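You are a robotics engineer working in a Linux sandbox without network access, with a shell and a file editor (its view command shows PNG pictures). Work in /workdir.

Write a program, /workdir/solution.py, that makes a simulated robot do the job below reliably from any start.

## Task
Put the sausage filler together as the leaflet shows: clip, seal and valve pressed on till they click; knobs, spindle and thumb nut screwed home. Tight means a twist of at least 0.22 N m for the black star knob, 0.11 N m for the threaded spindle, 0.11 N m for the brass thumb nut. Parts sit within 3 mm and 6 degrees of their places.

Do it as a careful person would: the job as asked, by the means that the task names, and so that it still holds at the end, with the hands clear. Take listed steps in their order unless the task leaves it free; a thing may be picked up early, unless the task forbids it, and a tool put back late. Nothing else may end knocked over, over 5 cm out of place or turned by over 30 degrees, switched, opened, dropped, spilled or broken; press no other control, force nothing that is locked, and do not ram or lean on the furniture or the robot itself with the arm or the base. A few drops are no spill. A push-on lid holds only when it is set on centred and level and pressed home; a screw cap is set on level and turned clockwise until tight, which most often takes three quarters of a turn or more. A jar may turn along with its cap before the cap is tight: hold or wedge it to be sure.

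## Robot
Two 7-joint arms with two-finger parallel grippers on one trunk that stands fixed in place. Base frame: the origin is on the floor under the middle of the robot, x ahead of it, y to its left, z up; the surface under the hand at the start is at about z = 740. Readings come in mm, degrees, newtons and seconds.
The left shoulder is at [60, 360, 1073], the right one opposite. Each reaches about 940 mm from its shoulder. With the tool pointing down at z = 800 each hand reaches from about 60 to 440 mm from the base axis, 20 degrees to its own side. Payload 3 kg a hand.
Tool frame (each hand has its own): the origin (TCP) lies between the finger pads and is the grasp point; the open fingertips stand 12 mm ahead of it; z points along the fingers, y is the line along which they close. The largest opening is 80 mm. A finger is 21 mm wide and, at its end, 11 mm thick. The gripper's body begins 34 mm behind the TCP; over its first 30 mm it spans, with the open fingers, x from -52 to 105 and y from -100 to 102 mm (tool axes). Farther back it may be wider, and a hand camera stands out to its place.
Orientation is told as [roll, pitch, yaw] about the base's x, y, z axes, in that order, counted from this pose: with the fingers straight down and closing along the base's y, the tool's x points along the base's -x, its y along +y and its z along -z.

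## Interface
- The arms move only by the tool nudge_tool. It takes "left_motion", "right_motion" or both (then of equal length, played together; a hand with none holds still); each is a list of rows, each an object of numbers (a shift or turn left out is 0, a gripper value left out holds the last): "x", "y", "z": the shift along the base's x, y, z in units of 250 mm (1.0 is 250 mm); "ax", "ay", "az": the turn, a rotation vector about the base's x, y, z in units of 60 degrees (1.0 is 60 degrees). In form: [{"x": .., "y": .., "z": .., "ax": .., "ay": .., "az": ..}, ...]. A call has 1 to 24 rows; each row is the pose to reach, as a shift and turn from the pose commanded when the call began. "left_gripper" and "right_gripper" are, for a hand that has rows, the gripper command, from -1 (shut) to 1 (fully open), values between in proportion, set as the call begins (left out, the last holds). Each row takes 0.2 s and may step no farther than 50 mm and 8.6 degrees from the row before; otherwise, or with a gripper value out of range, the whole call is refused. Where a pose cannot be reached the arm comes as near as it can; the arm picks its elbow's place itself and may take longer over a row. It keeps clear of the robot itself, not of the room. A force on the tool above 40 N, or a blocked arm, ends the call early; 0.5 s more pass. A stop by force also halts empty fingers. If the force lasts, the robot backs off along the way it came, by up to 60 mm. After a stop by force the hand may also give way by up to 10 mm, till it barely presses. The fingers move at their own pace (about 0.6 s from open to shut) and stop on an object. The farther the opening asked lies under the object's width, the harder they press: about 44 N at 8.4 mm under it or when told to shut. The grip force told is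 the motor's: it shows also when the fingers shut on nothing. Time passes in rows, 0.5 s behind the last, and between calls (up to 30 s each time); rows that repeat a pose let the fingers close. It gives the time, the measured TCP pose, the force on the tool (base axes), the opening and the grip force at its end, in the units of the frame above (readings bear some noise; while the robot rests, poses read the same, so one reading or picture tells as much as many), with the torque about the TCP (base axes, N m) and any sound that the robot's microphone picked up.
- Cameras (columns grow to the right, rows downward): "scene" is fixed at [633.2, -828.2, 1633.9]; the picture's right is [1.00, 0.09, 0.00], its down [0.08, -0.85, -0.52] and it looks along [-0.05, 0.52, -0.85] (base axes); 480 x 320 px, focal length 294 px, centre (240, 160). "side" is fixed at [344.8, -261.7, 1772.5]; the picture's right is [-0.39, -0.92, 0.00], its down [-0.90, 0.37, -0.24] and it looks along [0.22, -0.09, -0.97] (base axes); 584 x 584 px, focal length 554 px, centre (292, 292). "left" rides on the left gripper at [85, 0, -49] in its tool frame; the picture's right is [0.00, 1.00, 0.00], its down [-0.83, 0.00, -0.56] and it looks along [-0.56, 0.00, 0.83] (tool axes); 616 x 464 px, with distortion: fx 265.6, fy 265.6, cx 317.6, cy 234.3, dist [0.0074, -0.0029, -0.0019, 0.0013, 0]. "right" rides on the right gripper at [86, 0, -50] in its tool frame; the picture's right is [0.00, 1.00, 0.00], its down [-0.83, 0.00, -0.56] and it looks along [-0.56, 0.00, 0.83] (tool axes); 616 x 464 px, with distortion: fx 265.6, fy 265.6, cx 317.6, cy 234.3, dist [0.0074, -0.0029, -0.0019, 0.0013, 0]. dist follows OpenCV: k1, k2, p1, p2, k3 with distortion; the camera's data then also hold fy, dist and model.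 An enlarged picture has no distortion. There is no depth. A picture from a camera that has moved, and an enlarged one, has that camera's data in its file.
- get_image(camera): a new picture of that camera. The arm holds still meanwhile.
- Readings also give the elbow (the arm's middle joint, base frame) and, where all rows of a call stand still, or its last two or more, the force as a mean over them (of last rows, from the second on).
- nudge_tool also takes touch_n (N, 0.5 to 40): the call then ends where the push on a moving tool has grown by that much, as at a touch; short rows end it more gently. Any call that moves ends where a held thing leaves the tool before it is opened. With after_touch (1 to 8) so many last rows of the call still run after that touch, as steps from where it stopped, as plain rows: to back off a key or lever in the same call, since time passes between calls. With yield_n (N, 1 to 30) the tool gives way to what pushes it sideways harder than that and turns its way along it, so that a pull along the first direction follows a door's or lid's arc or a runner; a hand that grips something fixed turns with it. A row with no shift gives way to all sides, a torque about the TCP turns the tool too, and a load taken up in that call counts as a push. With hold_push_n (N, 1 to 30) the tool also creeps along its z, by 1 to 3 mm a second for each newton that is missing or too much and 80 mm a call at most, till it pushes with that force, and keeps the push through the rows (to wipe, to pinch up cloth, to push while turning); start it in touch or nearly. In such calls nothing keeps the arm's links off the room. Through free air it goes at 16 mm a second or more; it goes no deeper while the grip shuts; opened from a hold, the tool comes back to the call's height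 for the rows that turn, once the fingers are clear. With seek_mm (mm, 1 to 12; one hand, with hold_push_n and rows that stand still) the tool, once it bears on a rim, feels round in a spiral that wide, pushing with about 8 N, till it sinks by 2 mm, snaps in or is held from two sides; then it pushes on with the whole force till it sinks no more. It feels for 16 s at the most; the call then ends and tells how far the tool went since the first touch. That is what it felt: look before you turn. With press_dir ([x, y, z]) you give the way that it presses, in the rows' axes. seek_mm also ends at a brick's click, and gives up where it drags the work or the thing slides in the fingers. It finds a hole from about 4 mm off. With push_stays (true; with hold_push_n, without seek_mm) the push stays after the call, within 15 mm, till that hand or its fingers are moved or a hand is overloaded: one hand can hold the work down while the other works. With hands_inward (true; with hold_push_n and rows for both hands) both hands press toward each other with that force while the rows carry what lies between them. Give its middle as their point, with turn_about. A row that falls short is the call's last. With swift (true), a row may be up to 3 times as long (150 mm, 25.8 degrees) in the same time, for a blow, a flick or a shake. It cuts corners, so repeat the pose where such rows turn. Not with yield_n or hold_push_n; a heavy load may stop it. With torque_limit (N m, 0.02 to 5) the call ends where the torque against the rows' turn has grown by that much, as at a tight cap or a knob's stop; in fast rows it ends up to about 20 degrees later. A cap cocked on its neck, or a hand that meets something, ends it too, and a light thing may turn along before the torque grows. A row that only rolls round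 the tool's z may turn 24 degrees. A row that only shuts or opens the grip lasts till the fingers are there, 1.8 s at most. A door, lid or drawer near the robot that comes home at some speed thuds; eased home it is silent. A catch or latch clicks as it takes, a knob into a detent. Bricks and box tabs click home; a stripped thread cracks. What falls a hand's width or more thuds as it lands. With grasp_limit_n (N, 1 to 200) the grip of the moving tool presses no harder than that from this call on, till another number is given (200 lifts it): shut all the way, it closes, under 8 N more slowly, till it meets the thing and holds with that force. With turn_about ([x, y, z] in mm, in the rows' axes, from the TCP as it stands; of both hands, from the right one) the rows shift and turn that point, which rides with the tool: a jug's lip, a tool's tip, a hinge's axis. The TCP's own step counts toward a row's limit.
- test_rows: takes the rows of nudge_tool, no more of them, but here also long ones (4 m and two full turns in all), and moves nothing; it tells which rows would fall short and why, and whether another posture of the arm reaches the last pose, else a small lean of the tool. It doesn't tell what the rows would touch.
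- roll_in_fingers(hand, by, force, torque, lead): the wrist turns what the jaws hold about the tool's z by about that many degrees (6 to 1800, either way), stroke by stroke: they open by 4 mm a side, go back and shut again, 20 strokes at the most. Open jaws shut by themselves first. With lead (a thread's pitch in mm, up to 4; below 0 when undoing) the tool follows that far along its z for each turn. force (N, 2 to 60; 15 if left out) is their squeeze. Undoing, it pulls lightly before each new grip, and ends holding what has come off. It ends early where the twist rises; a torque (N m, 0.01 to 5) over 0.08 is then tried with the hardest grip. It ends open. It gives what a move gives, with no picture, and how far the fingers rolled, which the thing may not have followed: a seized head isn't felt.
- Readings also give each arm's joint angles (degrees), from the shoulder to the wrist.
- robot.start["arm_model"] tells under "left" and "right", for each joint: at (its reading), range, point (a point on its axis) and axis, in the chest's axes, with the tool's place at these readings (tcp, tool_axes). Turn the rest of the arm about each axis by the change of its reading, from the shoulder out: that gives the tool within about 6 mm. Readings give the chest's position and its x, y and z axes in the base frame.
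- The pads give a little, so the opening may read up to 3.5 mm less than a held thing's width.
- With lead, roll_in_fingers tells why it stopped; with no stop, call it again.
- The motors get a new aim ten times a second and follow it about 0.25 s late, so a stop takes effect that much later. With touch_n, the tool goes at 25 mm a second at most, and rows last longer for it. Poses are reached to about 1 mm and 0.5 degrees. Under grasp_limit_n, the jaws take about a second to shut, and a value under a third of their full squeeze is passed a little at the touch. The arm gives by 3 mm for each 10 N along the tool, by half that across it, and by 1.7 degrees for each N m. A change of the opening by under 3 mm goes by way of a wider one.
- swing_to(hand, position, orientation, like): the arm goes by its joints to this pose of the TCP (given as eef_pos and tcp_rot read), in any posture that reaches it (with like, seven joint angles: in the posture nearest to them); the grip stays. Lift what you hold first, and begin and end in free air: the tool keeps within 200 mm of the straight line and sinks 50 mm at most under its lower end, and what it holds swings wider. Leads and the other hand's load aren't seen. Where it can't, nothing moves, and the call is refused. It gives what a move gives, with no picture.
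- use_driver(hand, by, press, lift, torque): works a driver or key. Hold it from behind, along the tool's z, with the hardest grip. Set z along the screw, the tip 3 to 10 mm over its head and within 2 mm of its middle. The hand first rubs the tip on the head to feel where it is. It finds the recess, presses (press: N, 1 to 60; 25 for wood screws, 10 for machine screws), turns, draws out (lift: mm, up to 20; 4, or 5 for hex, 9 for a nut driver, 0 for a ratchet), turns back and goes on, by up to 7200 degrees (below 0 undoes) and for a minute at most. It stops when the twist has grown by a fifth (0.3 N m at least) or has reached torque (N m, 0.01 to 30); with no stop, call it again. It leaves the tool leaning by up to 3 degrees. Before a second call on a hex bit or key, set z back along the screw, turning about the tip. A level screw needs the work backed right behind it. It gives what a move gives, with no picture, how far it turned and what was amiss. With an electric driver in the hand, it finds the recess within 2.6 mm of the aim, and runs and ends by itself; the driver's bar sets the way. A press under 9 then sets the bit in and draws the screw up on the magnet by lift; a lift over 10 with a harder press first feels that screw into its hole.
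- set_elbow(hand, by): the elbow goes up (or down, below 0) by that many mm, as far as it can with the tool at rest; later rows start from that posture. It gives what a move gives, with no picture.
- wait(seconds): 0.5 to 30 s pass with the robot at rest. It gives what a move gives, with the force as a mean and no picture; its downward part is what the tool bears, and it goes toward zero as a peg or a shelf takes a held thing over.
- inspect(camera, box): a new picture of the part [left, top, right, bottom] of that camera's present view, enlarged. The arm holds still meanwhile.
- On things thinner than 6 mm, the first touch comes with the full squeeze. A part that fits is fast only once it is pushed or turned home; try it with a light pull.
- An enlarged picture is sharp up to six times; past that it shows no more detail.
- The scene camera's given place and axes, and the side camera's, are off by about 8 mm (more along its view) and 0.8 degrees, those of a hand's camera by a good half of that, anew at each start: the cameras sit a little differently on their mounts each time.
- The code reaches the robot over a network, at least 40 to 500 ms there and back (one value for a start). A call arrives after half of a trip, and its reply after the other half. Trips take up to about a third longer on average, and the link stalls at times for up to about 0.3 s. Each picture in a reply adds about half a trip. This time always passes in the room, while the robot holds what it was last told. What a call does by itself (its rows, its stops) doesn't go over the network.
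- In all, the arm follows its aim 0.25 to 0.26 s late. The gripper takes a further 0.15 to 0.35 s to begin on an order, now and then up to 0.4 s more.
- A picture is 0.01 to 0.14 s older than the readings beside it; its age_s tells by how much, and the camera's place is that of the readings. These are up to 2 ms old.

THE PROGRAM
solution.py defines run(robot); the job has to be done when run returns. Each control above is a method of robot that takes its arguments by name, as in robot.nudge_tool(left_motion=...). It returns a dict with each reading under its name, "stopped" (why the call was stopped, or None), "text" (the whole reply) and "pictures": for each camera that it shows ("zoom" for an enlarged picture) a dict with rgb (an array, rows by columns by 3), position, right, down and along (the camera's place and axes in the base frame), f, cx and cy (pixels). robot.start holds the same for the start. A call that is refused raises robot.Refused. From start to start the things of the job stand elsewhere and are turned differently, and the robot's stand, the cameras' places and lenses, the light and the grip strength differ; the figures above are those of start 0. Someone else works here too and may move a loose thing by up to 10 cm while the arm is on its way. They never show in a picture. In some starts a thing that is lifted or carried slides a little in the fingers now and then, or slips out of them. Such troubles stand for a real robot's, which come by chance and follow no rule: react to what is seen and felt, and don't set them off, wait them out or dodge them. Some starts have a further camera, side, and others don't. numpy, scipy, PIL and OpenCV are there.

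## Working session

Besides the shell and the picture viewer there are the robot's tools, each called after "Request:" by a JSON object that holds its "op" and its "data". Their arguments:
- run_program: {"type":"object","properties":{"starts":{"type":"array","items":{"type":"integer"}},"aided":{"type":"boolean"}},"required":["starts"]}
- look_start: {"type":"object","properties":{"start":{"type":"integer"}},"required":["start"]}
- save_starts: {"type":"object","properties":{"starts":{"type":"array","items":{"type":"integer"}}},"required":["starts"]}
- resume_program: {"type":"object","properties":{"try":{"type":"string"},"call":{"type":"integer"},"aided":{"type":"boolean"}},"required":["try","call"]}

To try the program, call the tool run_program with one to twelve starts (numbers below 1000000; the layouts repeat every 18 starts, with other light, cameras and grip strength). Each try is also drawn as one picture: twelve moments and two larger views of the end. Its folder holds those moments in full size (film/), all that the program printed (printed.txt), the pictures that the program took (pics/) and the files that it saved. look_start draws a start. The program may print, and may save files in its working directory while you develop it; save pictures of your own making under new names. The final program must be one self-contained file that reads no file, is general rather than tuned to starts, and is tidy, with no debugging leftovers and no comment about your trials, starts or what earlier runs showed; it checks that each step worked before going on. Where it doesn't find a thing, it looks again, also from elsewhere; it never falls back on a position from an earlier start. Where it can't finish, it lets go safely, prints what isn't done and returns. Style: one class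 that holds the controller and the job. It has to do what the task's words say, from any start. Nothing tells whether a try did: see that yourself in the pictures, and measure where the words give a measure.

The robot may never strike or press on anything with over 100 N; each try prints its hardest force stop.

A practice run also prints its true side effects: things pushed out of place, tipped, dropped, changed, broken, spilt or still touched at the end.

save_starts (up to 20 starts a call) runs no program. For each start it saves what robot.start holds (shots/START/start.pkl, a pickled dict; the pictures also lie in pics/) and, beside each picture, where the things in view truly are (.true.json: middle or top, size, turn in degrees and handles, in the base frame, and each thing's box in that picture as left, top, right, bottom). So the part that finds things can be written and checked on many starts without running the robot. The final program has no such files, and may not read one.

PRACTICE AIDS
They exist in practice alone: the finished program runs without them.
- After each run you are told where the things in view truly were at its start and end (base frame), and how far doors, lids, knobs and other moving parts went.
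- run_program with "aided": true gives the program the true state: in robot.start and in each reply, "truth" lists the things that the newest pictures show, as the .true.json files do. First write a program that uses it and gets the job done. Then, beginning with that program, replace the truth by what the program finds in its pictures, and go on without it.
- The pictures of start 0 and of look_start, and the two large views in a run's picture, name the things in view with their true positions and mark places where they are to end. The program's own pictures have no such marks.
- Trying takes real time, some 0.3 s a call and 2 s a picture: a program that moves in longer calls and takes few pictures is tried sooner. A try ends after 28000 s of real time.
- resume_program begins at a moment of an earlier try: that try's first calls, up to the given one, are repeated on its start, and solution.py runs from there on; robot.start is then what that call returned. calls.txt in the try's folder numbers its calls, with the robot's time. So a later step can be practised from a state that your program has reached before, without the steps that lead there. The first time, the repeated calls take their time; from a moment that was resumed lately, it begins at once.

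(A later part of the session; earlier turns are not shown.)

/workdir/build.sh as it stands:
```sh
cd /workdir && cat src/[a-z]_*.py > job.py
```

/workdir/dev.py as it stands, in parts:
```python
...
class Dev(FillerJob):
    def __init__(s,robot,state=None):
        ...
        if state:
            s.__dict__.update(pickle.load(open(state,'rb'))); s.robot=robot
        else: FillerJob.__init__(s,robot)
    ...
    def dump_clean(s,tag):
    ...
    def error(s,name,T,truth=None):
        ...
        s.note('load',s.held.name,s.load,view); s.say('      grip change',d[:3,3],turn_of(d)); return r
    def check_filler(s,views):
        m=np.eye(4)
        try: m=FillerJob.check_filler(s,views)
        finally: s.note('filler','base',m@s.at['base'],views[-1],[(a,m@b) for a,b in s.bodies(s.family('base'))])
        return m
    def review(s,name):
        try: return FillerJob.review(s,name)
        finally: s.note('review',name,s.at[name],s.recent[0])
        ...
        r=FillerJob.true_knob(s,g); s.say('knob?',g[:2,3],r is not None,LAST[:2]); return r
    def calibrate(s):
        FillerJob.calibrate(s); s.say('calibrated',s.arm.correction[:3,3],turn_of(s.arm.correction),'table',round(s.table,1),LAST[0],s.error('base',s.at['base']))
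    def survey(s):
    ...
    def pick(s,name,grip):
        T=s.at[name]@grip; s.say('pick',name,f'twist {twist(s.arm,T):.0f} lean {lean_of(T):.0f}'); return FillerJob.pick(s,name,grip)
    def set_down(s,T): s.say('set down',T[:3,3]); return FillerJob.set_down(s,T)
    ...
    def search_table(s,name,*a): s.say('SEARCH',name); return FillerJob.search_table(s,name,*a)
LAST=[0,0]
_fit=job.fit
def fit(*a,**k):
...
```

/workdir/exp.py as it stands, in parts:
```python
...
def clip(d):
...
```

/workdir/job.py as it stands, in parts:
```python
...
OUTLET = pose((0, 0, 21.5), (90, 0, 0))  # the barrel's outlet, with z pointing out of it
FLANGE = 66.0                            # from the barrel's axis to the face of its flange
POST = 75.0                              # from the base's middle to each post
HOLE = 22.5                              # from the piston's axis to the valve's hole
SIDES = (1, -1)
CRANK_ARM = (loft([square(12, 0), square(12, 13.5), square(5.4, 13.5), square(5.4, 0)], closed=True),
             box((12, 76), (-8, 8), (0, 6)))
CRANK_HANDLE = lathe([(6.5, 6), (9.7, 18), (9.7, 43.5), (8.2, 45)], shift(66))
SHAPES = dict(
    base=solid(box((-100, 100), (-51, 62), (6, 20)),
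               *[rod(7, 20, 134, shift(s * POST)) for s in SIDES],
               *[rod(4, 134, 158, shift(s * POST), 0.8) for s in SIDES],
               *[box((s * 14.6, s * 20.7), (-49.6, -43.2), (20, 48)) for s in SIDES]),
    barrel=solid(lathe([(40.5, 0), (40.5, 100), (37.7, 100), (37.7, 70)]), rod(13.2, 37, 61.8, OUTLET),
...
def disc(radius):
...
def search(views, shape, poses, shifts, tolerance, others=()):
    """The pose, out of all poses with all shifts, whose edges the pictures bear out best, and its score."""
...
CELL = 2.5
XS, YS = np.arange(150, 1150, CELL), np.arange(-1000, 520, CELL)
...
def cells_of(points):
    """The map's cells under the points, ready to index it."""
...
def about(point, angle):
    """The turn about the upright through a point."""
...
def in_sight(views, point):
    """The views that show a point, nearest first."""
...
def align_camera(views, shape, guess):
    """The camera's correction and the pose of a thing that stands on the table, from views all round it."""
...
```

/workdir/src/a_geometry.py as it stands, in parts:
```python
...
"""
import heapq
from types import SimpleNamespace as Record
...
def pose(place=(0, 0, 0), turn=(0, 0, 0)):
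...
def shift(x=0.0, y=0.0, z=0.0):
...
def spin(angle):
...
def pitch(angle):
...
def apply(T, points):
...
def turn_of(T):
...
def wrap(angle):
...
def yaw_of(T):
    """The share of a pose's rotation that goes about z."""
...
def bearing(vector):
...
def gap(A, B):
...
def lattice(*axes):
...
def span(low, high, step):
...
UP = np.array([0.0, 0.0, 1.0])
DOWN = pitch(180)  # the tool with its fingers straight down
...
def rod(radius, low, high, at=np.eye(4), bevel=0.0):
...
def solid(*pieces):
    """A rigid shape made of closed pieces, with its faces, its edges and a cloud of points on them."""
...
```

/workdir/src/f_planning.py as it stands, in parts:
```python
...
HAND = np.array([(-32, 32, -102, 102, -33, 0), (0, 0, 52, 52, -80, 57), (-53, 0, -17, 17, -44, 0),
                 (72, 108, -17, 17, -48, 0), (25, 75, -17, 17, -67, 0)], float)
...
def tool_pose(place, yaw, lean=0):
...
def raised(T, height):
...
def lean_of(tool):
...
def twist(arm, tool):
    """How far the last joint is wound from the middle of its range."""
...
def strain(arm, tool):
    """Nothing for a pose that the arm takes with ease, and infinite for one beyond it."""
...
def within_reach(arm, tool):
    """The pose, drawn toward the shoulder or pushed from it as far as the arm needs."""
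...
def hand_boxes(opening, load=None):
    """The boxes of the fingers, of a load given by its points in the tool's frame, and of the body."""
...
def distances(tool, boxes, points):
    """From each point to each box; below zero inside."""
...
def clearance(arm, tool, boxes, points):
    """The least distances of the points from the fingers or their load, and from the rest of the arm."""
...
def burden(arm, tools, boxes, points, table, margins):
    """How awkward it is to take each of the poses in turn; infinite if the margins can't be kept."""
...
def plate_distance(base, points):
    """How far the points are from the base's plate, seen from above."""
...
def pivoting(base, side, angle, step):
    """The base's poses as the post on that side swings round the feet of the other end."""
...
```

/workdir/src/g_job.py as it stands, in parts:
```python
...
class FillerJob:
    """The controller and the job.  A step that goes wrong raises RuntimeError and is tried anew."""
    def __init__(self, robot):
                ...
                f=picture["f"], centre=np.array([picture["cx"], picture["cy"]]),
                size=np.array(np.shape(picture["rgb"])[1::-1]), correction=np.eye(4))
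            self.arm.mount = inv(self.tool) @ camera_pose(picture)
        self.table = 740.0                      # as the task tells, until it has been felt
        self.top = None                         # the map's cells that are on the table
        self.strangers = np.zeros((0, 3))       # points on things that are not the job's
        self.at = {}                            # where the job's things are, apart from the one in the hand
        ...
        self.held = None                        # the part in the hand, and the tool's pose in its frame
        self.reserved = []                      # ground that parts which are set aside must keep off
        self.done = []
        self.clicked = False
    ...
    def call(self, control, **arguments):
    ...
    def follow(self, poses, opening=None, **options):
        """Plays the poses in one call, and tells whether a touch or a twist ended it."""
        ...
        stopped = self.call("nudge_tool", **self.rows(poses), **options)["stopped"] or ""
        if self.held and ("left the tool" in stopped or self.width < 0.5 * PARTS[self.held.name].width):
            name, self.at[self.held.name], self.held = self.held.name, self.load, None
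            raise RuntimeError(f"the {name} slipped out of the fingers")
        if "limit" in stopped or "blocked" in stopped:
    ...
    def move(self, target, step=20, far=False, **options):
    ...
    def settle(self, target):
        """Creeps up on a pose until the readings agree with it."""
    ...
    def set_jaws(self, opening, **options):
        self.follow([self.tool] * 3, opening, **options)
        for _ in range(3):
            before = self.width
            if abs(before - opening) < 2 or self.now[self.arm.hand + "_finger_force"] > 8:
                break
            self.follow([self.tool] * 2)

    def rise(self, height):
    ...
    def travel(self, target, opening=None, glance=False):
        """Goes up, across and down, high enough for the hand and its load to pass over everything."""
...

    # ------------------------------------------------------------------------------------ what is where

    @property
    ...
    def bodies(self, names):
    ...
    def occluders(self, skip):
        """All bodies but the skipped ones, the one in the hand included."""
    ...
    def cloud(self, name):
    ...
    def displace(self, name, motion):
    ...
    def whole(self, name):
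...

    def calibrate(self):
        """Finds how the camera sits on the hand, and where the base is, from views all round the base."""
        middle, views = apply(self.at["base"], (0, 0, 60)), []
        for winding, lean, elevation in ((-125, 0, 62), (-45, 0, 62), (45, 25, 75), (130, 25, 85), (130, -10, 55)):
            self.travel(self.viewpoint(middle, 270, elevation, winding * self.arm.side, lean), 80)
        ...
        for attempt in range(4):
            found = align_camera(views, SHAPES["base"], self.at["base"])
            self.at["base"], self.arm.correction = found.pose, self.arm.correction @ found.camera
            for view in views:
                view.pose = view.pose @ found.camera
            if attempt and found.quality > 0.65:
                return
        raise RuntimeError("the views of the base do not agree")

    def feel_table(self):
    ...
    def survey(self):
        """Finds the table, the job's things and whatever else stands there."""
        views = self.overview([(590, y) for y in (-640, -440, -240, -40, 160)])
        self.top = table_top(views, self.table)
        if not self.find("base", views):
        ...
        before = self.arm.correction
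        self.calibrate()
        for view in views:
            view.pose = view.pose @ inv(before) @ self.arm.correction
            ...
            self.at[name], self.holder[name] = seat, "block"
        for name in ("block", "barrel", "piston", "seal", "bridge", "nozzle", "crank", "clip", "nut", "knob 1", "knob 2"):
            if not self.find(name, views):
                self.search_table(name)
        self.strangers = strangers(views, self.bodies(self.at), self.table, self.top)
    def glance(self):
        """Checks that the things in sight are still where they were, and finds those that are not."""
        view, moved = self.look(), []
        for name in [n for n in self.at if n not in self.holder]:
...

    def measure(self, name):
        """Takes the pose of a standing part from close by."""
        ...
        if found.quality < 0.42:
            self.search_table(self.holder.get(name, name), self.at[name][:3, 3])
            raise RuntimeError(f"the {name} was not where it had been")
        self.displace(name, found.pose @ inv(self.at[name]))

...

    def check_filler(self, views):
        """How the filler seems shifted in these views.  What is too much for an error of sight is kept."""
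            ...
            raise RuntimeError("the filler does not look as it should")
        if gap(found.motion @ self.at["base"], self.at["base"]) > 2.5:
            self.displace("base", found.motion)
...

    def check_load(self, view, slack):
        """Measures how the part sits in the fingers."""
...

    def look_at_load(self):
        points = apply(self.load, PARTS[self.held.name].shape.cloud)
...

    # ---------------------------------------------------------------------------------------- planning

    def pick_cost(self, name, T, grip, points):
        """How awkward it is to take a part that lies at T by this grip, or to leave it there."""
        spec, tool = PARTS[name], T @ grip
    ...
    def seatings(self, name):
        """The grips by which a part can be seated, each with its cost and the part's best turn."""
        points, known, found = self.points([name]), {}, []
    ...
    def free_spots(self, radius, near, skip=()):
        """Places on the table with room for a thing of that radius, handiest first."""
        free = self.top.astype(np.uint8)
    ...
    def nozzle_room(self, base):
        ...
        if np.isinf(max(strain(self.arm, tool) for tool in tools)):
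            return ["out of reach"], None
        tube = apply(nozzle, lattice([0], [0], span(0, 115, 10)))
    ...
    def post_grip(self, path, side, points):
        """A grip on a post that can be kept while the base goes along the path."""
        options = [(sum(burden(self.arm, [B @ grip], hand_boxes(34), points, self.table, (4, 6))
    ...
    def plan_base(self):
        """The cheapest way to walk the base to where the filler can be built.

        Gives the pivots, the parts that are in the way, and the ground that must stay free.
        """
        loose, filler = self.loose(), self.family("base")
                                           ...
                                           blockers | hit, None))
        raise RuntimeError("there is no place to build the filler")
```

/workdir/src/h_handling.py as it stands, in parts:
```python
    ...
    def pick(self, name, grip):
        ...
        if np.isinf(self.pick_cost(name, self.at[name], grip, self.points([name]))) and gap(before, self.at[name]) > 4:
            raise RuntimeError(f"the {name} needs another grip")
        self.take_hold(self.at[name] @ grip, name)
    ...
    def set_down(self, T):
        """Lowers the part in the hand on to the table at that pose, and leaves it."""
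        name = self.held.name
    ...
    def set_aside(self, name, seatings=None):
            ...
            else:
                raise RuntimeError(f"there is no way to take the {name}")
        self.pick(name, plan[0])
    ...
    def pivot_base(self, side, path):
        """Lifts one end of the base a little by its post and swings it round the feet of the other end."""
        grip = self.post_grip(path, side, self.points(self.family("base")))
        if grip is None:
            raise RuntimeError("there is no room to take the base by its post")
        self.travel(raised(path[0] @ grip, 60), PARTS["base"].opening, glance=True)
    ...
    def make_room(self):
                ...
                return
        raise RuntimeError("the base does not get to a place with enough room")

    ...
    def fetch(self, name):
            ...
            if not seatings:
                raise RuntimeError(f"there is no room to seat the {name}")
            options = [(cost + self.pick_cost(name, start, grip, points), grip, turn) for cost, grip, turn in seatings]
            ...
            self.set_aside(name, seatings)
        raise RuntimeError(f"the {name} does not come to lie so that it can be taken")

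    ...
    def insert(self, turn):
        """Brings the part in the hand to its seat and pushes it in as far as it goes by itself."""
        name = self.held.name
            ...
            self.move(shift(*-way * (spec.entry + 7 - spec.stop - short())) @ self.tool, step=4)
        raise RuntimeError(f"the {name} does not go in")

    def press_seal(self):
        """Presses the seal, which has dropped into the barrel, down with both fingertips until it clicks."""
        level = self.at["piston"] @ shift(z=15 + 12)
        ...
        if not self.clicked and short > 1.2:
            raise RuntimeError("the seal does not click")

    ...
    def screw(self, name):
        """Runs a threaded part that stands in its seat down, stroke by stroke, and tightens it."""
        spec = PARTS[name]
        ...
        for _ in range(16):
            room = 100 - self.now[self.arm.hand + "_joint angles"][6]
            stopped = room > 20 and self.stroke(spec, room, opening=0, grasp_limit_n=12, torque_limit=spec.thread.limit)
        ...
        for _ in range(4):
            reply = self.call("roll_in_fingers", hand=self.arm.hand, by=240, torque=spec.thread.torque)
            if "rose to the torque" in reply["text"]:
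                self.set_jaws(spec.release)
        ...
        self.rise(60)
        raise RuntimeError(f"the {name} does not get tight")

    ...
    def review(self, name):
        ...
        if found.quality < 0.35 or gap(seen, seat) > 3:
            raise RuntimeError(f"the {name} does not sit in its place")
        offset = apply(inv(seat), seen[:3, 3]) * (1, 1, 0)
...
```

View /workdir/m.png

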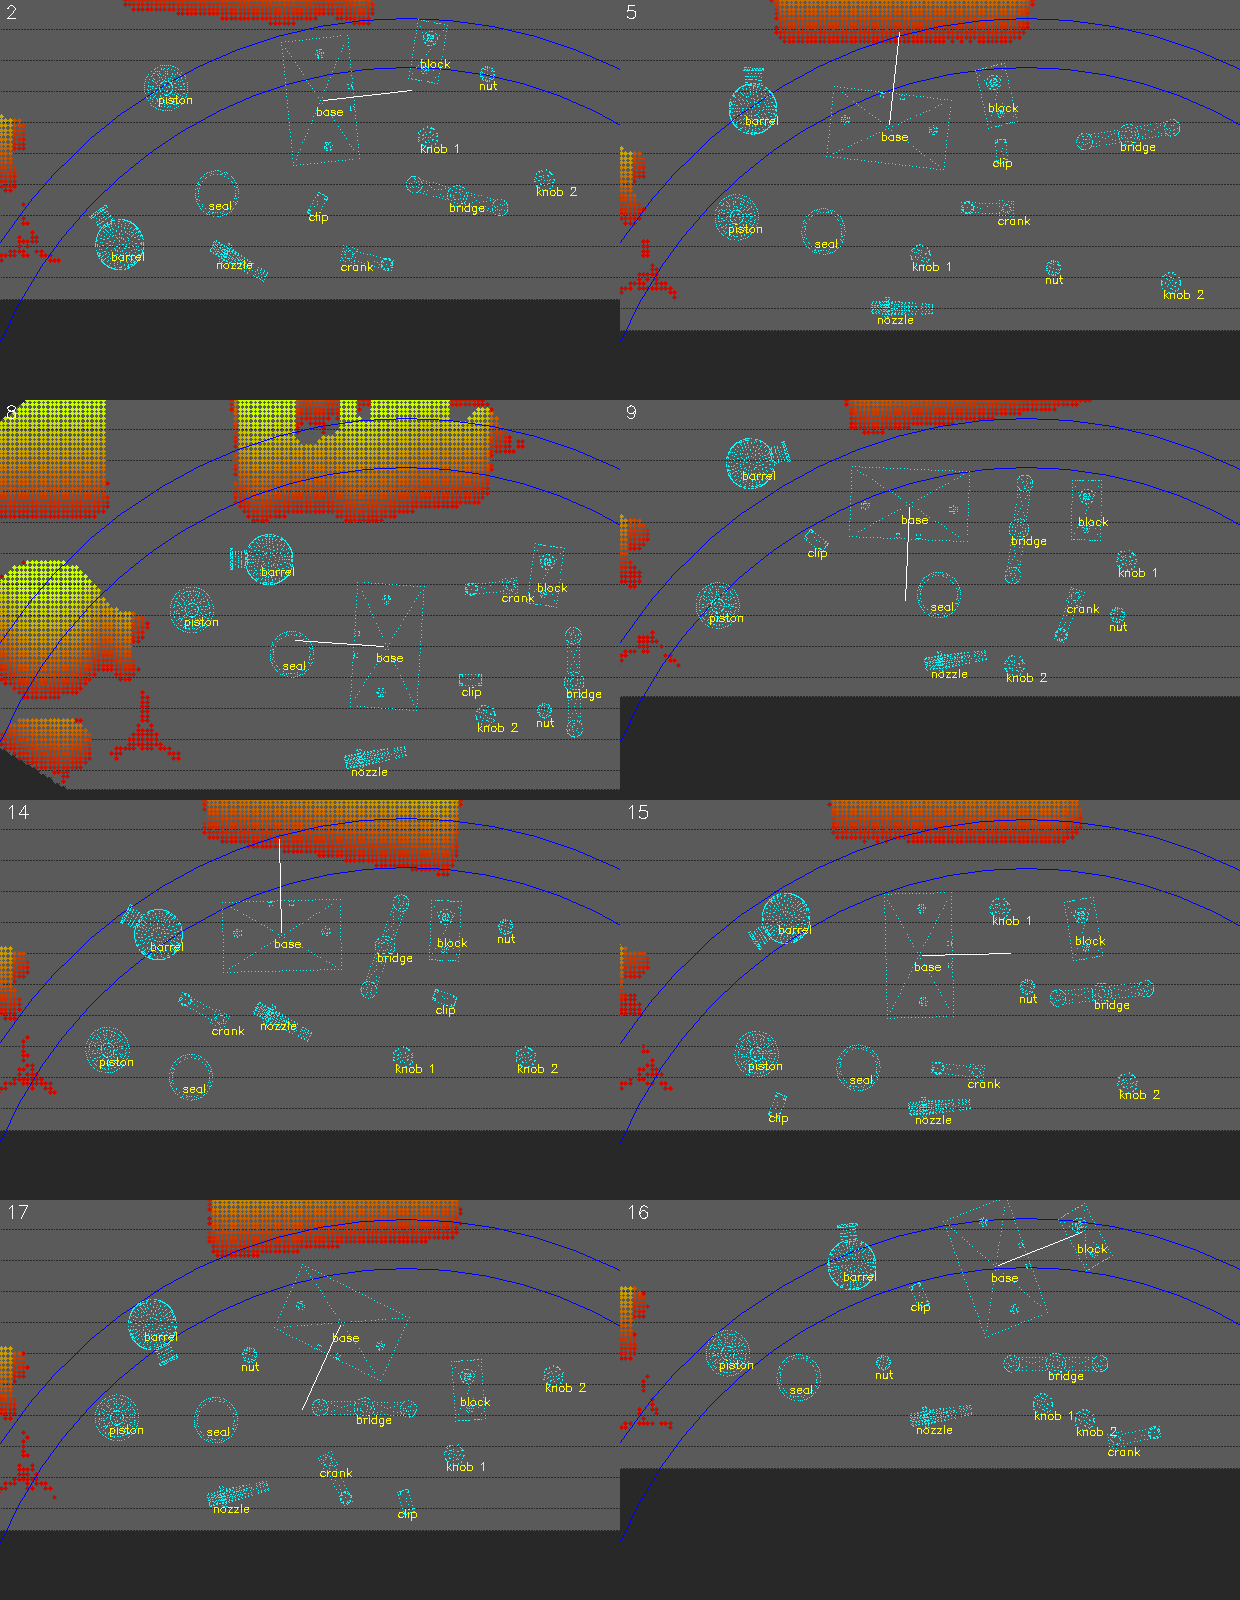

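```bash
cd /workdir; cp -r src src_v1; cat > src/c_parts.py <<'E'


# ---------------------------------------------------------------------------------------------- parts

def part(shape, colours, parent=None, seat=None, **more):
    """What the job knows of a part.

    colours: the shapes by whose colour it is found.  parent, seat: its place in the leaflet.
    repeat: the turn about its z that leaves it looking the same, 0 if any does.  entry, stop: how far from
    its seat it first meets the filler and how far from it a light push leaves it; play: how much farther
    that may seem.  mark: the point that tells its turn.  upright: it is seated with the tool straight down.
    """
    colours = [(colours, SHAPES[shape])] if isinstance(colours, str) else colours
    usual = dict(repeat=360, rest=np.eye(4), stop=0, play=3.5, clicks=False, thread=None, mark=None, upright=False)
    return Record(shape=SHAPES[shape], colours=colours, parent=parent, seat=seat, **{**usual, **more})


def grips(frame, turns, width, opening, leans=(0, 12, -12, 24, -24, 35, -35), **more):
    """The tool's poses on a part, with the jaws' width on it, their opening before and their release after.

    handicap: how much worse it is than the usual grip.  seats: it is firm enough to seat the part.
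    """
    usual = dict(width=width, opening=opening, release=width + 11, handicap=0, seats=True)
    return [Record(pose=spin(a) @ frame @ spin(b) @ pitch(lean) @ DOWN, **{**usual, **more})
            for lean in leans for a in turns for b in (0, 180)]


def thread(lead, limit, torque):
    """A thread's pitch, the twist in N m that ends running it down, and the twist that tightens it."""
    return Record(lead=lead, limit=limit, torque=torque)


HALF_ROUND, ALL_ROUND = range(0, 180, 15), range(0, 360, 15)
MAKESHIFT = dict(handicap=3, seats=False)
KNOB = dict(repeat=60, entry=10, stop=7, play=1.8, upright=True, thread=thread(1.25, 0.15, 0.38),
            grips=grips(shift(z=22), (30, 90, 150), 33.7, 54, release=48)
            + grips(shift(z=22), (0, 60, 120), 33, 54, (0, 15, -15, 30, -30), **MAKESHIFT))
PARTS = {
    "base": part("base", "green", grips=grips(shift(z=129), (0, 45, 90, 135), 13.4, 34, (0, -12, -22))),
    "block": part("block", "wood"),
    "barrel": part(
        "barrel", [("meat", solid(rod(36, 70, 100)))], "base", shift(z=20), entry=22, mark=(0, -60, 30),
        grips=grips(shift(0, 39.1, 91), ALL_ROUND, 3.6, 24)),
    "nozzle": part(
        "nozzle", "white", "barrel", OUTLET @ shift(z=FLANGE), repeat=0, entry=23, play=2.5,
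        rest=shift(z=16.7) @ pitch(96.8),
        grips=grips(shift(z=35) @ pitch(-90) @ shift(z=3.5), (0,), 19.3, 42, (0, -7, 12, -20, 25, -32))
        + grips(shift(z=55) @ pitch(-90) @ shift(z=5.5), (0,), 17.5, 40, (-7, 12, -25), **MAKESHIFT)
        + grips(shift(z=-12) @ pitch(-90), (0,), 20, 42, (-7, 12, -25), **MAKESHIFT)),
    "clip": part(
        "clip", "red", "barrel", shift(0, -FLANGE, 8), repeat=180, entry=31, play=1.6, clicks=True,
        grips=grips(shift(z=42), (90,), 37.4, 56, (0, 18, -18, 25, -25, 33, -33))
        + grips(shift(z=42), (0,), 17.5, 38, **MAKESHIFT)),
    "piston": part(
        "piston", "white", "barrel", shift(z=70) @ spin(-60), entry=30, mark=(HOLE, 0, 15),
        grips=grips(shift(z=34), HALF_ROUND, 20.6, 40)),
    "seal": part(
        "seal", "orange", "piston", shift(z=6), repeat=0, entry=24, stop=20, play=7, clicks=True, upright=True,
        grips=grips(shift(z=16), HALF_ROUND, 72.6, 80, (0,), release=80)
        + grips(shift(0, 34, 14), range(0, 360, 30), 5.2, 26, (0, 15, -15, 28, -28), **MAKESHIFT)),
    "valve": part(
        "valve", "blue", "piston", shift(HOLE, 0, 7), repeat=0, entry=8, play=1.6, clicks=True,
        grips=grips(shift(z=35.5), HALF_ROUND, 10.5, 28, (0, 10, -10, 18, -18, 26, -26), release=17)),
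    "bridge": part(
        "bridge", "green", "base", shift(z=134), repeat=180, entry=24,
        grips=grips(shift(z=14), (0,), 32.5, 54) + grips(shift(z=14), (18, -18), 32.5, 54, handicap=1)
        + grips(shift(32, 0, 14), (0, 180), 20, 42, handicap=2)
        + grips(shift(48, 0, 14), (0, 180), 20, 42, **MAKESHIFT)
        + [grip for a in (0, 25, -25) for grip in grips(shift(POST, 0, 14) @ spin(a), (0, 180), 26, 48,
                                                        handicap=6, seats=False)]),
    "knob 1": part("knob", "black", "base", shift(POST, 0, 148), **KNOB),
    "knob 2": part("knob", "black", "base", shift(-POST, 0, 148), **KNOB),
    "spindle": part(
        "spindle", [], "base", shift(z=130), repeat=90, entry=18, stop=12, play=2.5, thread=thread(3, 0.08, 0.18),
        grips=grips(shift(z=91), HALF_ROUND, 22.7, 42, release=38)),
    "crank": part(
        "crank", [("white", solid(*CRANK_ARM)), ("black", solid(CRANK_HANDLE))], "spindle", shift(z=95.3), entry=23,
        grips=grips(shift(z=14), (0,), 23.4, 46)
        + [grip for a in range(0, 180, 30) for grip in grips(shift(66, 0, 38) @ spin(a), (0,), 18.6, 40, **MAKESHIFT)]),
    "nut": part(
        "nut", "brass", "spindle", shift(z=108.7), repeat=0, entry=9, stop=6, play=1.8, upright=True,
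        thread=thread(1, 0.08, 0.18), grips=grips(shift(z=21), HALF_ROUND, 24.1, 42, release=38))}
STEPS = [name for name, spec in PARTS.items() if spec.parent]
IN_BLOCK = dict(valve=shift(0, -30, 26), spindle=shift(0, 22, 4))
E
python - <<'E'
s=open('src/g_job.py').read()
a=s.index('    # ---------------------------------------------------------------------------------------- planning')
open('src/g_job.py','w').write(s[:a].rstrip('\n')+'\n')
s=s[:a].rstrip('\n')+'\n'
def rep(old,new):
    global s
    assert old in s,old
    s=s.replace(old,new)
rep('correction=np.eye(4))\n','correction=np.eye(4), calibrated=False)\n')
rep('''        self.reserved = []                      # ground that parts which are set aside must keep off
''','''        self.lost = set()                       # parts that must be looked for before the work goes on
        self.reserved = np.zeros((0, 3))        # points of the room that the filler is going to need
''')
rep('''self.width < 0.5 * PARTS[self.held.name].width):
            name, self.at[self.held.name], self.held = self.held.name, self.load, None
''','''self.width < 0.4 * self.held.width):
            name, self.at[self.held.name], self.held = self.held.name, self.load, None
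            self.lost.add(name)
''')
rep('''        self.follow([self.tool] * 3, opening, **options)
        for _ in range(3):
            before = self.width
            if abs(before - opening) < 2 or self.now[self.arm.hand + "_finger_force"] > 8:
                break
            self.follow([self.tool] * 2)
''','''        self.follow([self.tool] * 2, opening, **options)
        for _ in range(4):
            if abs(self.width - opening) < 2 or (not opening and self.now[self.arm.hand + "_finger_force"] > 8):
                break
            self.follow([self.tool])
''')
rep('''    # ------------------------------------------------------------------------------------ what is where
''','''    def use(self, hand):
        """Goes on with that hand, once the other is out of its way."""
        if self.arm.hand != hand:
            self.park()
            self.arm = self.arms[hand]

    # ------------------------------------------------------------------------------------ what is where
''')
rep('''    def calibrate(self):
        """Finds how the camera sits on the hand, and where the base is, from views all round the base."""
        middle, views = apply(self.at["base"], (0, 0, 60)), []
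''','''    def calibrate(self, name):
        """Finds how the camera sits on the hand, and where a thing is, from views all round that thing."""
        middle, views = apply(self.at[name], (0, 0, 60)), []
''')
rep('''            found = align_camera(views, SHAPES["base"], self.at["base"])
            self.at["base"], self.arm.correction = found.pose, self.arm.correction @ found.camera
''','''            found = align_camera(views, self.whole(name), self.at[name])
            self.displace(name, found.pose @ inv(self.at[name]))
            self.arm.correction = self.arm.correction @ found.camera
''')
rep('''            if attempt and found.quality > 0.65:
                return
        raise RuntimeError("the views of the base do not agree")
''','''            if attempt and found.quality > 0.6:
                self.arm.calibrated = True
                return
        self.arm.correction = np.eye(4)
        self.lost.add(name)
        raise RuntimeError(f"the views of the {name} do not agree")
''')
rep('''        self.calibrate()
''','''        self.calibrate("base")
''')
rep('''        views = self.overview([(590, y) for y in (-640, -440, -240, -40, 160)])
''','''        self.at, self.holder, self.lost = {}, {}, set()
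        views = self.overview([(590, y) for y in (-640, -440, -240, -40, 160)])
''')
rep('''        for name in ("block", "barrel", "piston", "seal", "bridge", "nozzle", "crank", "clip", "nut", "knob 1", "knob 2"):
''','''        for name in ("block", "barrel", "piston", "seal", "bridge", "nozzle", "crank", "clip", "nut",
                     "knob 1", "knob 2"):
''')
old=s[s.index('        view, moved = self.look(), []'):s.index('    def measure(self')]
rep(old,'''        view = self.look()
        for name in [n for n in self.at if n not in self.holder]:
            family = self.family(name)
            if in_sight([view], self.cloud(name).mean(0)) and gap(self.at[name], view.pose) < 450:
                found = fit([view], self.bodies(family), self.at[name], (2, 2, 0, 0, 0, 1), (4, 3, 2),
                            self.occluders(family))
                if found.count > 20 and found.quality < 0.33:
                    self.lost.add(name)
        if self.lost:
            raise RuntimeError("not in sight where it was: " + ", ".join(self.lost))

''')
rep('''Checks that the things in sight are still where they were, and finds those that are not.''','''Checks that the things in sight are still where they were.''')
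rep('''            self.search_table(self.holder.get(name, name), self.at[name][:3, 3])
            raise RuntimeError(f"the {name} was not where it had been")
''','''            self.lost.add("block" if self.holder.get(name) == "block" else name)
            raise RuntimeError(f"the {name} is not where it was")
''')
old=s[s.index('    def check_load('):s.index('    def look_at_load')]
rep(old,'''    def check_load(self, view):
        """Measures how the part sits in the fingers: first with room for a slide, then closely if there is none."""
        body, others = [(PARTS[self.held.name].shape, self.load)], self.bodies(self.at)
        found = fit([view], body, self.tool, (4, 0.4, 4, 0.5, 6, 1), (10, 8, 6, 4, 3, 2, 1.2, 1), others)
        if gap(found.motion @ self.tool, self.tool) < 4 and norm(turn_of(found.motion)) < 4:
            near = fit([view], body, self.tool, (1.5, 0.4, 0.15, 0.5, 1.5, 1), (4, 3, 2, 1.2, 1), others)
            found = near if near.quality > found.quality - 0.15 else found
        if found.quality > 0.4:
            self.held.grip = inv(found.motion @ self.load) @ self.tool

''')
open('src/g_job.py','w').write(s)
E
cat > src/h_plans.py <<'E'

    # ---------------------------------------------------------------------------------------- planning

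    def pick_cost(self, name, T, grip, points):
        """How awkward it is to take a part that lies at T by this grip, or to leave it there."""
        tool = T @ grip.pose
        cost = burden(self.arm, (tool, raised(tool, 45)), hand_boxes(grip.opening), points, self.table, (3, 4))
        if np.isinf(cost) or distances(grip.pose, HAND, PARTS[name].shape.cloud).min() < 3:
            return np.inf
        return cost + lean_of(tool) / 12 + grip.handicap

    def picks(self, name, points):
        """The grips by which a part can be taken where it lies, with their costs, the best first."""
        costs = [(self.pick_cost(name, self.at[name], grip, points), grip) for grip in PARTS[name].grips]
        return sorted((pair for pair in costs if np.isfinite(pair[0])), key=lambda pair: pair[0])

    def best_turn(self, name, grip, release, points, known):
        """The turn at which a part is best seated with the tool at that pose on it, and how awkward that is."""
        spec, costs = PARTS[name], {}
        seat = self.at[spec.parent] @ spec.seat
        turns = range(0, 360, 90 if name == "crank" else spec.repeat or 15)
        if name == "nozzle":
            turns = [bearing(inv(seat)[:3, :3] @ UP) - bearing(-grip[:3, 2])]
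        for turn in turns:
            tools = [seat @ spin(turn) @ shift(z=depth) @ grip for depth in (spec.stop, spec.entry + 6)]
            key = np.round(tools[0], 1).tobytes()
            if key not in known:
                known[key] = burden(self.arm, tools, hand_boxes(release), points, self.table, (-1, 3))
                known[key] += lean_of(tools[0]) / 6 - twist(self.arm, tools[0]) / 150 if spec.thread else 0
            costs[turn] = known[key]
            if name == "crank":
                costs[turn] += abs(wrap(yaw_of(inv(self.at["base"]) @ seat) + turn)) // 45 * 6
            if name == "barrel":
                costs[turn] += grip[1, 3] / 20
        return min(costs.items(), key=lambda pair: pair[1])

    def seatings(self, name):
        """The grips by which a part can be seated, each with its cost and the part's best turn."""
        points, known, found = self.points([name]), {}, []
        for grip in PARTS[name].grips:
            if grip.seats and not (PARTS[name].upright and lean_of(grip.pose) > 4):
                turn, cost = self.best_turn(name, grip.pose, grip.release, points, known)
                found += [(cost, grip, turn)] * int(np.isfinite(cost))
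        return found

    def free_spots(self, radius, near, skip=()):
        """Places on the table with room for a thing of that radius, handiest first."""
        free = self.top.astype(np.uint8)
        free[cells_of(np.vstack([self.points(skip), self.reserved]))] = 0
        room = cv2.distanceTransform(cv2.morphologyEx(free, cv2.MORPH_OPEN, disc(8)), cv2.DIST_L2, 5) * CELL
        spots = lattice(XS[::10], YS[::10], [self.table])
        spare = room[cells_of(spots)] - radius
        away = np.array([norm((spots - arm.shoulder)[:, :2], axis=1) for arm in (self.arm, self.arms["right"])])
        costs = 70 / spare.clip(1) + norm(spots - near, axis=1) / 200 + ((abs(away - 540) / 200) ** 4).mean(0)
        usable = (spare > 18) & (away > 330).all(0) & (away < 770).all(0)
        return [spots[k] for k in np.argsort(costs) if usable[k]]

    def plan_aside(self, name, wanted):
        """A grip and a free place for a loose part, where the right hand can take it by one of the wanted grips."""
        start, points, arm = self.at[name], self.points([name]), self.arm
        later = np.vstack([points, self.reserved])
        picks = self.picks(name, points)[:8]
        middle = (self.cloud(name).min(0) + self.cloud(name).max(0)) * (0.5, 0.5, 0) + self.table * UP
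        radius = norm((self.cloud(name) - middle)[:, :2], axis=1).max()
        options = []
        for rank, spot in enumerate(self.free_spots(radius, middle, [name])[:90:3] if picks else []):
            for angle in range(-180, 180, 30):
                T = shift(*spot - middle) @ about(middle, angle) @ start
                self.arm = self.arms["right"]
                again = min(self.pick_cost(name, T, grip, later) for grip in wanted[:12])
                self.arm = arm
                again += rank / 4 + abs(angle) / 180
                options += [(cost + again + self.pick_cost(name, T, grip, points), grip, T)
                            for cost, grip in picks if np.isfinite(again)]
            if rank >= 2 and any(np.isfinite(cost) for cost, _, _ in options):
                break
        for cost, grip, T in sorted(options, key=lambda entry: entry[0])[:8]:
            if np.isfinite(cost) and self.reaches([start @ grip.pose, raised(start @ grip.pose, 60), T @ grip.pose]):
                return grip, T
        return None

    def filler_cloud(self, base, before=None):
        """Points of the filler with its base at that pose, as it is going to be before that step."""
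        at = {"base": base}
        for name in STEPS[:STEPS.index(before) if before else None]:
            at[name] = at[PARTS[name].parent] @ PARTS[name].seat
        return np.vstack([apply(T, PARTS[name].shape.cloud) for name, T in at.items()])

    def hemmed_in(self, base):
        """The parts that could not be taken when their turn comes, with the filler built at that pose."""
        block = [self.cloud(name) for name in self.family("block")]
        fixed = np.vstack([self.strangers, block[0]])
        found = set()
        for name in self.loose() + self.family("block")[1:]:
            if gap(self.at[name], base) < 260:
                others = block[1:] if name not in self.holder else []
                points = np.vstack([fixed, self.filler_cloud(base, name), *others])
                if not any(np.isfinite(self.pick_cost(name, self.at[name], grip, points))
                           for grip in PARTS[name].grips) and self.picks(name, fixed):
                    found.add(name)
        return found

    def nozzle_room(self, base):
        """What is in the way of the nozzle and the clip with the base at that pose."""
        nozzle = base @ PARTS["barrel"].seat @ PARTS["nozzle"].seat
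        tools = [base @ tool_pose((0, -FLANGE - reach, 45), 90) for reach in (35, 66)]
        tools.append(base @ tool_pose((0, -FLANGE, 70), 90, -25))
        if np.isinf(max(strain(self.arm, tool) for tool in tools)):
            return {"out of reach"}
        tube = apply(nozzle, lattice([0], [0], span(0, 115, 10)))
        clouds = {name: self.cloud(name) for name in self.at if name not in self.family("base") + ["barrel", "nozzle"]}
        return {name for name, points in {**clouds, "strangers": self.strangers}.items() if len(points) and (
            min(min(clearance(self.arm, tool, hand_boxes(40), points)) for tool in tools) < 10
            or norm((points[:, None] - tube) * (1, 1, 0.8), axis=2).min() < 27)}

    def post_grip(self, path, side, points):
        """A grip on a post that can be kept while the base goes along the path."""
        options = []
        for grip in PARTS["base"].grips:
            tools = [B @ shift(side * POST) @ grip.pose for B in (path[0], path[len(path) // 2], path[-1])]
            if abs(twist(self.arm, tools[2]) - twist(self.arm, tools[0])) < 170:
                cost = sum(burden(self.arm, [T], hand_boxes(grip.opening), points, self.table, (4, 6)) for T in tools)
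                options.append((cost + lean_of(grip.pose) / 3, grip))
        cost, grip = min(options, key=lambda pair: pair[0])
        return Record(**{**vars(grip), "pose": shift(side * POST) @ grip.pose}) if np.isfinite(cost) else None

    def plan_base(self):
        """The cheapest way to walk the base to where the filler can be built.

        Gives the pivots, the parts that are in the way, and the points of the room that must stay free.
        """
        loose, filler = set(self.loose()), self.family("base")
        clouds = {name: self.cloud(name) for name in self.at if name not in filler}
        clouds["strangers"] = self.strangers
        fixed = self.points([*loose, *filler])
        plate = lattice(span(-110, 110, 20), span(-60, 72, 20), [0])
        ahead = lattice(span(-45, 45, 15), span(-195, -60, 15), [0])
        queue, visited, order = [(0, 0, "reached", self.at["base"], [], set())], set(), itertools.count(1)
        while queue and next(order) < 100000:
            cost, _, stage, base, pivots, blockers = heapq.heappop(queue)
            if stage == "checked":
                swept = [apply(B, plate) for _, path in pivots for B in path]
                return pivots, blockers, np.vstack([self.filler_cloud(base), apply(base, ahead), *swept])
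            if stage == "roomy":
                if all(self.post_grip(path, side, fixed) is not None for side, path in pivots):
                    more = self.hemmed_in(base) - blockers
                    if more <= loose:
                        heapq.heappush(queue, (cost + len(more), next(order), "checked", base, pivots, blockers | more))
                continue
            heading = bearing(base[:3, 3] - self.arm.shoulder) - yaw_of(base)
            work = max(strain(self.arm, base @ tool_pose(point, heading))
                       for point in ((POST, 0, 225), (-POST, 0, 225), (0, 0, 310)))
            if np.isfinite(work) and (more := self.nozzle_room(base) - blockers) <= loose:
                heapq.heappush(queue, (cost + len(more) + work / 3, next(order), "roomy", base, pivots, blockers | more))
            for side, angle in lattice(SIDES, (-90, -70, -50, -32, -16, 16, 32, 50, 70, 90)):
                path = pivoting(base, side, angle, 10)
                key = tuple(np.round([*path[-1][:2, 3] / 14, yaw_of(path[-1]) / 9]))
                posts = [apply(B, (side * POST, 0, 0)) for B in (path[0], path[-1])]
                if key in visited or len(pivots) > 4 or norm((posts - self.arm.shoulder)[:, :2], axis=1).max() > 860:
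                    continue
                hit = {name for name, points in clouds.items() if in_sweep(path, points)}
                if hit <= loose and self.top[cells_of(apply(path[-1], plate * 1.15))].all():
                    visited.add(key)
                    heapq.heappush(queue, (cost + 1 + abs(angle) / 250 + len(hit - blockers), next(order), "reached",
                                           path[-1], pivots + [(side, path)], blockers | hit))
        raise RuntimeError("there is no place to build the filler")
E
sed -i 's/^import heapq$/import heapq\nimport itertools/' src/a_geometry.py
cat >> src/f_planning.py <<'E'


def in_sweep(path, points):
    """Whether the base's plate comes too close to the points as it goes along the path."""
    near = points[norm(points[:, :2] - path[0][:2, 3], axis=1) < 300]
    if not len(near):
        return False
    least = [plate_distance(base, near).min() for base in path]
    return min(least[1:]) < min(14, least[0] - 2)
E
rm src/h_handling.py; cat > src/i_handling.py <<'E'

    # ---------------------------------------------------------------------------------------- handling

    def take_hold(self, name, T, grip):
        """Comes down on a thing that is at T and shuts the fingers on it."""
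        grasp = T @ grip.pose
        touched = self.move(raised(grasp, 22), step=8, touch_n=8)
        if not touched:
            self.settle(raised(grasp, 22))
            touched = self.move(grasp, step=4, touch_n=6)
        if not touched:
            self.settle(grasp)
            self.set_jaws(0, grasp_limit_n=200)
            if abs(self.width - grip.width) < 3:
                return
            self.set_jaws(grip.opening)
        self.lost.add("block" if self.holder.get(name) == "block" else name)
        raise RuntimeError(f"the fingers do not get the {name} as they should")

    def pick(self, name, grip):
        before = self.at[name]
        self.travel(raised(before @ grip.pose, 55), grip.opening, glance=True)
        self.measure(name)
        if gap(before, self.at[name]) > 4 and np.isinf(self.pick_cost(name, self.at[name], grip, self.points([name]))):
            raise RuntimeError(f"the {name} needs another grip")
        self.take_hold(name, self.at[name], grip)
        miss = apply(inv(self.at[name] @ grip.pose), self.tool[:3, 3])
        self.held = Record(name=name, grip=grip.pose @ shift(*miss * (1, 0, 1)), width=grip.width,
                           release=grip.release, seats=grip.seats)
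        axis = self.at.pop(name)[:3, 2]
        if self.holder.pop(name, None):
            self.move(shift(*42 * axis) @ self.tool, step=4)
        else:
            self.move(raised(self.tool, 32), step=8)
        self.check_load(self.look_at_load())

    def let_go(self):
        held, self.at[self.held.name], self.held = self.held, self.load, None
        self.set_jaws(held.release)

    def set_down(self, T):
        """Lowers the part in the hand on to the table at that pose, and leaves it."""
        name = self.held.name
        self.travel(raised(T @ self.held.grip, 25))
        self.check_load(self.look_at_load())
        if not self.move(raised(T @ self.held.grip, 10), step=4, touch_n=8):
            self.move(raised(T @ self.held.grip, -10), step=2, touch_n=5)
        self.let_go()
        self.at[name] = T
        self.rise(55)
        self.measure(name)

    def set_aside(self, name, wanted=None):
        """Moves a loose part to a free place, or first a neighbour that leaves no room for the hand."""
        neighbours = [other for other in self.loose() if other != name and gap(self.at[other], self.at[name]) < 190]
        neighbours.sort(key=lambda other: gap(self.at[other], self.at[name]))
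        for other, hand in itertools.product([name] * (name in self.loose()) + neighbours, ("right", "left")):
            arm, self.arm = self.arm, self.arms[hand]
            helps = other == name or (not self.picks(name, self.points([name]))
                                      and self.picks(name, self.points([name] + neighbours[:neighbours.index(other) + 1])))
            usual = [grip for grip in PARTS[other].grips if grip.seats and not grip.handicap]
            plan = helps and self.plan_aside(other, wanted if wanted and other == name else usual)
            self.arm = arm
            if plan:
                self.use(hand)
                if not self.arm.calibrated:
                    self.calibrate(other)
                self.pick(other, plan[0])
                self.set_down(plan[1])
                self.use("right")
                return
        raise RuntimeError(f"there is no way to take the {name}")

    def pivot_base(self, side, path):
        """Lifts one end of the base a little by its post and swings it round the feet of the other end."""
        grip = self.post_grip(path, side, self.points(self.family("base")))
        if grip is None:
            raise RuntimeError("there is no room to take the base by its post")
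        self.travel(raised(path[0] @ grip.pose, 60), grip.opening, glance=True)
        drift = self.check_filler([self.look(apply(path[0], (0, 0, 70)), 260)])
        path = pivoting(drift @ self.at["base"], side, wrap(yaw_of(path[-1]) - yaw_of(path[0])), 5.5)
        self.take_hold("base", path[0], grip)
        hold = inv(path[0]) @ self.tool
        try:
            self.follow([raised(B @ hold, 8) for B in path[:1] + path + path[-1:]] + [raised(path[-1] @ hold, 2)])
        finally:
            base = self.tool @ inv(hold)
            self.displace("base", shift(*base[:2, 3], path[0][2, 3]) @ spin(yaw_of(base)) @ inv(self.at["base"]))
            self.set_jaws(grip.opening)
            self.rise(65)
        self.measure("base")

    def make_room(self):
        """Walks the base, and sets parts aside, until the filler can be built."""
        for _ in range(16):
            pivots, blockers, self.reserved = self.plan_base()
            if blockers:
                self.set_aside(min(blockers, key=lambda name: (not self.picks(name, self.points([name])),
                                                               gap(self.at[name], self.tool))))
            elif pivots:
                self.pivot_base(*pivots[0])
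            else:
                return
        raise RuntimeError("the base does not get to a place with enough room")

    # ---------------------------------------------------------------------------------------- fitting

    def fetch(self, name):
        """Takes a part by a grip with which it can be seated."""
        for _ in range(5):
            if PARTS[name].mark is not None:
                self.study(name)
            seatings = sorted(self.seatings(name), key=lambda entry: entry[0])
            if not seatings:
                raise RuntimeError(f"there is no room to seat the {name}")
            points, start = self.points([name]), self.at[name]
            options = [(cost + self.pick_cost(name, start, grip, points), grip, turn) for cost, grip, turn in seatings]
            for cost, grip, turn in sorted(options, key=lambda entry: entry[0])[:6]:
                grasp, end = start @ grip.pose, self.seat_of(name) @ spin(turn) @ shift(z=PARTS[name].entry) @ grip.pose
                if np.isfinite(cost) and self.reaches([grasp, raised(grasp, 55), end]):
                    self.pick(name, grip)
                    return
            self.set_aside(name, [grip for _, grip, _ in seatings])
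        raise RuntimeError(f"the {name} does not come to lie so that it can be taken")

    def seat_of(self, name):
        return self.at[PARTS[name].parent] @ PARTS[name].seat

    def insert(self, name):
        """Brings the part in the hand to its seat and pushes it in as far as it goes by itself."""
        spec, drift, way = PARTS[name], np.eye(4), -self.seat_of(name)[:3, 2]
        turn, cost = self.best_turn(name, self.held.grip, self.held.release - 5, self.points(), {})

        def tool_at(depth):
            return drift @ self.seat_of(name) @ spin(turn) @ shift(z=depth) @ self.held.grip

        def short():
            return (tool_at(spec.stop) - self.tool)[:3, 3] @ way

        self.travel(raised(tool_at(spec.entry + 7), 25))
        for attempt in range(3):
            self.settle(tool_at(spec.entry + 7))
            views = [self.look_at_load(), self.look(self.seat_of(name)[:3, 3], 220)]
            drift = self.check_filler(views)
            self.check_load(views[0])
            self.settle(tool_at(spec.entry + 7))
            self.clicked, felt = False, False
            self.move(tool_at(spec.stop - 6), step=2, touch_n=8 if name in ("barrel", "nozzle") else 5)
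            if short() > spec.play and not self.clicked:
                felt = self.follow([self.tool] * 4, hold_push_n=10, seek_mm=4 + attempt, press_dir=way.tolist())
            if spec.clicks and not spec.stop and not self.clicked and short() < 8:
                self.move(shift(*14 * way) @ self.tool, step=1, touch_n=20)
            if self.clicked or short() < spec.play + felt:
                self.clicked &= not spec.stop
                return self.seat_of(name) @ spin(turn)
            self.move(shift(*-way * (spec.entry + 7 - spec.stop - short())) @ self.tool, step=4)
        raise RuntimeError(f"the {name} does not go in")

    def press_seal(self):
        """Presses the seal, which has dropped into the barrel, down with both fingertips until it clicks."""
        tools = [self.at["piston"] @ shift(z=15 + 12) @ spin(angle) @ DOWN for angle in ALL_ROUND]
        points = self.points(["barrel", "piston", "seal"])
        tool = min(tools, key=lambda T: burden(self.arm, [T], hand_boxes(43), points, self.table, (0, 3))
                   + norm(turn_of(T @ inv(self.tool))) / 60)
        if gap(self.tool, tool) > 70:
            self.travel(raised(tool, 55))
        self.move(raised(tool, 55), far=True, opening=43)
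        self.settle(raised(tool, 22))
        for force in (6, 20):
            if not self.clicked:
                self.move(raised(tool, -9), step=1.5, touch_n=force)
        if not self.clicked and self.tool[2, 3] - tool[2, 3] > 1.2:
            raise RuntimeError("the seal does not click")

    def stroke(self, angle, lead=0, **options):
        """Rolls the upright tool clockwise, following a thread of that pitch."""
        start, count = self.tool, int(abs(angle) / 23.5) + 1
        return self.follow([raised(about(start[:3, 3], -a) @ start, -lead * a / 360)
                            for a in np.arange(1, count + 1) * angle / count], **options)

    def screw(self, name):
        """Runs a threaded part that stands in its seat down, stroke by stroke, and tightens it."""
        spec, grip, centre = PARTS[name].thread, PARTS[name].grips[0], self.tool[:2, 3]
        home = self.seat_of(name)[2, 3] + grip.pose[2, 3]

        def wound():
            return self.now[self.arm.hand + "_joint angles"][6]

        def straighten():
            upright = tool_pose((*centre, max(self.tool[2, 3], home - 1)), yaw_of(self.tool @ DOWN))
            if gap(upright, self.tool) > 1.2 or lean_of(self.tool) > 0.8:
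                self.move(upright)

        for _ in range(16):
            if wound() < 80:
                self.set_jaws(0, grasp_limit_n=12)
                if abs(self.width - grip.width) > 4:
                    self.set_jaws(grip.release)
                    self.lost.add(name)
                    raise RuntimeError(f"the {name} is not between the fingers")
                if self.stroke(100 - wound(), spec.lead, torque_limit=spec.limit) and self.tool[2, 3] - home < 3:
                    break
            self.set_jaws(grip.release)
            self.stroke(-60 * ((200 + wound()) // 60))
            straighten()
        self.follow([self.tool], grasp_limit_n=200)
        for _ in range(8):
            reply = self.call("roll_in_fingers", hand=self.arm.hand, by=240, torque=spec.torque)
            if "rose to the torque" in reply["text"]:
                return
            straighten()
        raise RuntimeError(f"the {name} does not get tight")

    def start_thread(self, name):
        """Turns a part that is held aslant into its thread as far as the arm can, and lets it go."""
        start, centre, lead = self.tool, self.load[:3, 3], PARTS[name].thread.lead
        boxes, points, path = hand_boxes(self.held.release), self.points(), []
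        for angle in range(7, 169, 7):
            tool = raised(about(centre, -angle) @ start, -lead * angle / 360)
            if np.isinf(burden(self.arm, [tool], boxes, points, self.table, (2, 5))):
                break
            path.append(tool)
        if path:
            self.follow(path, torque_limit=0.3)
        self.let_go()
        self.rise(50)

    def regrip(self, name):
        """Sets the open fingers round a threaded part that stands in its seat, straight from above."""
        points = self.points([name])
        upright = [grip for grip in PARTS[name].grips if grip.seats and lean_of(grip.pose) < 1]
        grip = min(upright, key=lambda grip: self.pick_cost(name, self.at[name], grip, points))
        self.travel(raised(self.at[name] @ grip.pose, 50), grip.opening)
        self.inspect_seat(name)
        self.take_hold(name, self.at[name], grip)

    def inspect_seat(self, name):
        """Measures a part that is in or above its seat, and gives how far it is from home."""
        spec, seat, points = PARTS[name], self.seat_of(name), self.cloud(name)
        views = [self.look(points.mean(0), norm(np.ptp(points, axis=0)) + 35), self.look(points.mean(0), 240)]
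        filler = [other for other in self.family("base") if other != name]
        drift = self.check_filler(views, filler)
        offset = apply(inv(seat), self.at[name][:3, 3]) * (1, 1, 0)
        start = drift @ seat @ shift(*offset) @ spin(yaw_of(inv(seat) @ self.at[name]))
        turns = span(-spec.repeat / 2, spec.repeat / 2, 6) if spec.thread else [0]
        heights = np.arange(0, spec.entry + 3, 1.5)
        start, _ = search(views[:1], spec.shape, [start @ shift(z=z) @ spin(a) for a in turns for z in heights[::4]],
                          (lattice([0], [0], np.arange(-3, 3.1, 1.5))) @ start[:3, :3].T, 1.2, self.occluders([name]))
        slack = (0.7, 0.7, 2.5, 0.3, 6 if name == "crank" else 0.5, 2.5 if spec.repeat else 0)
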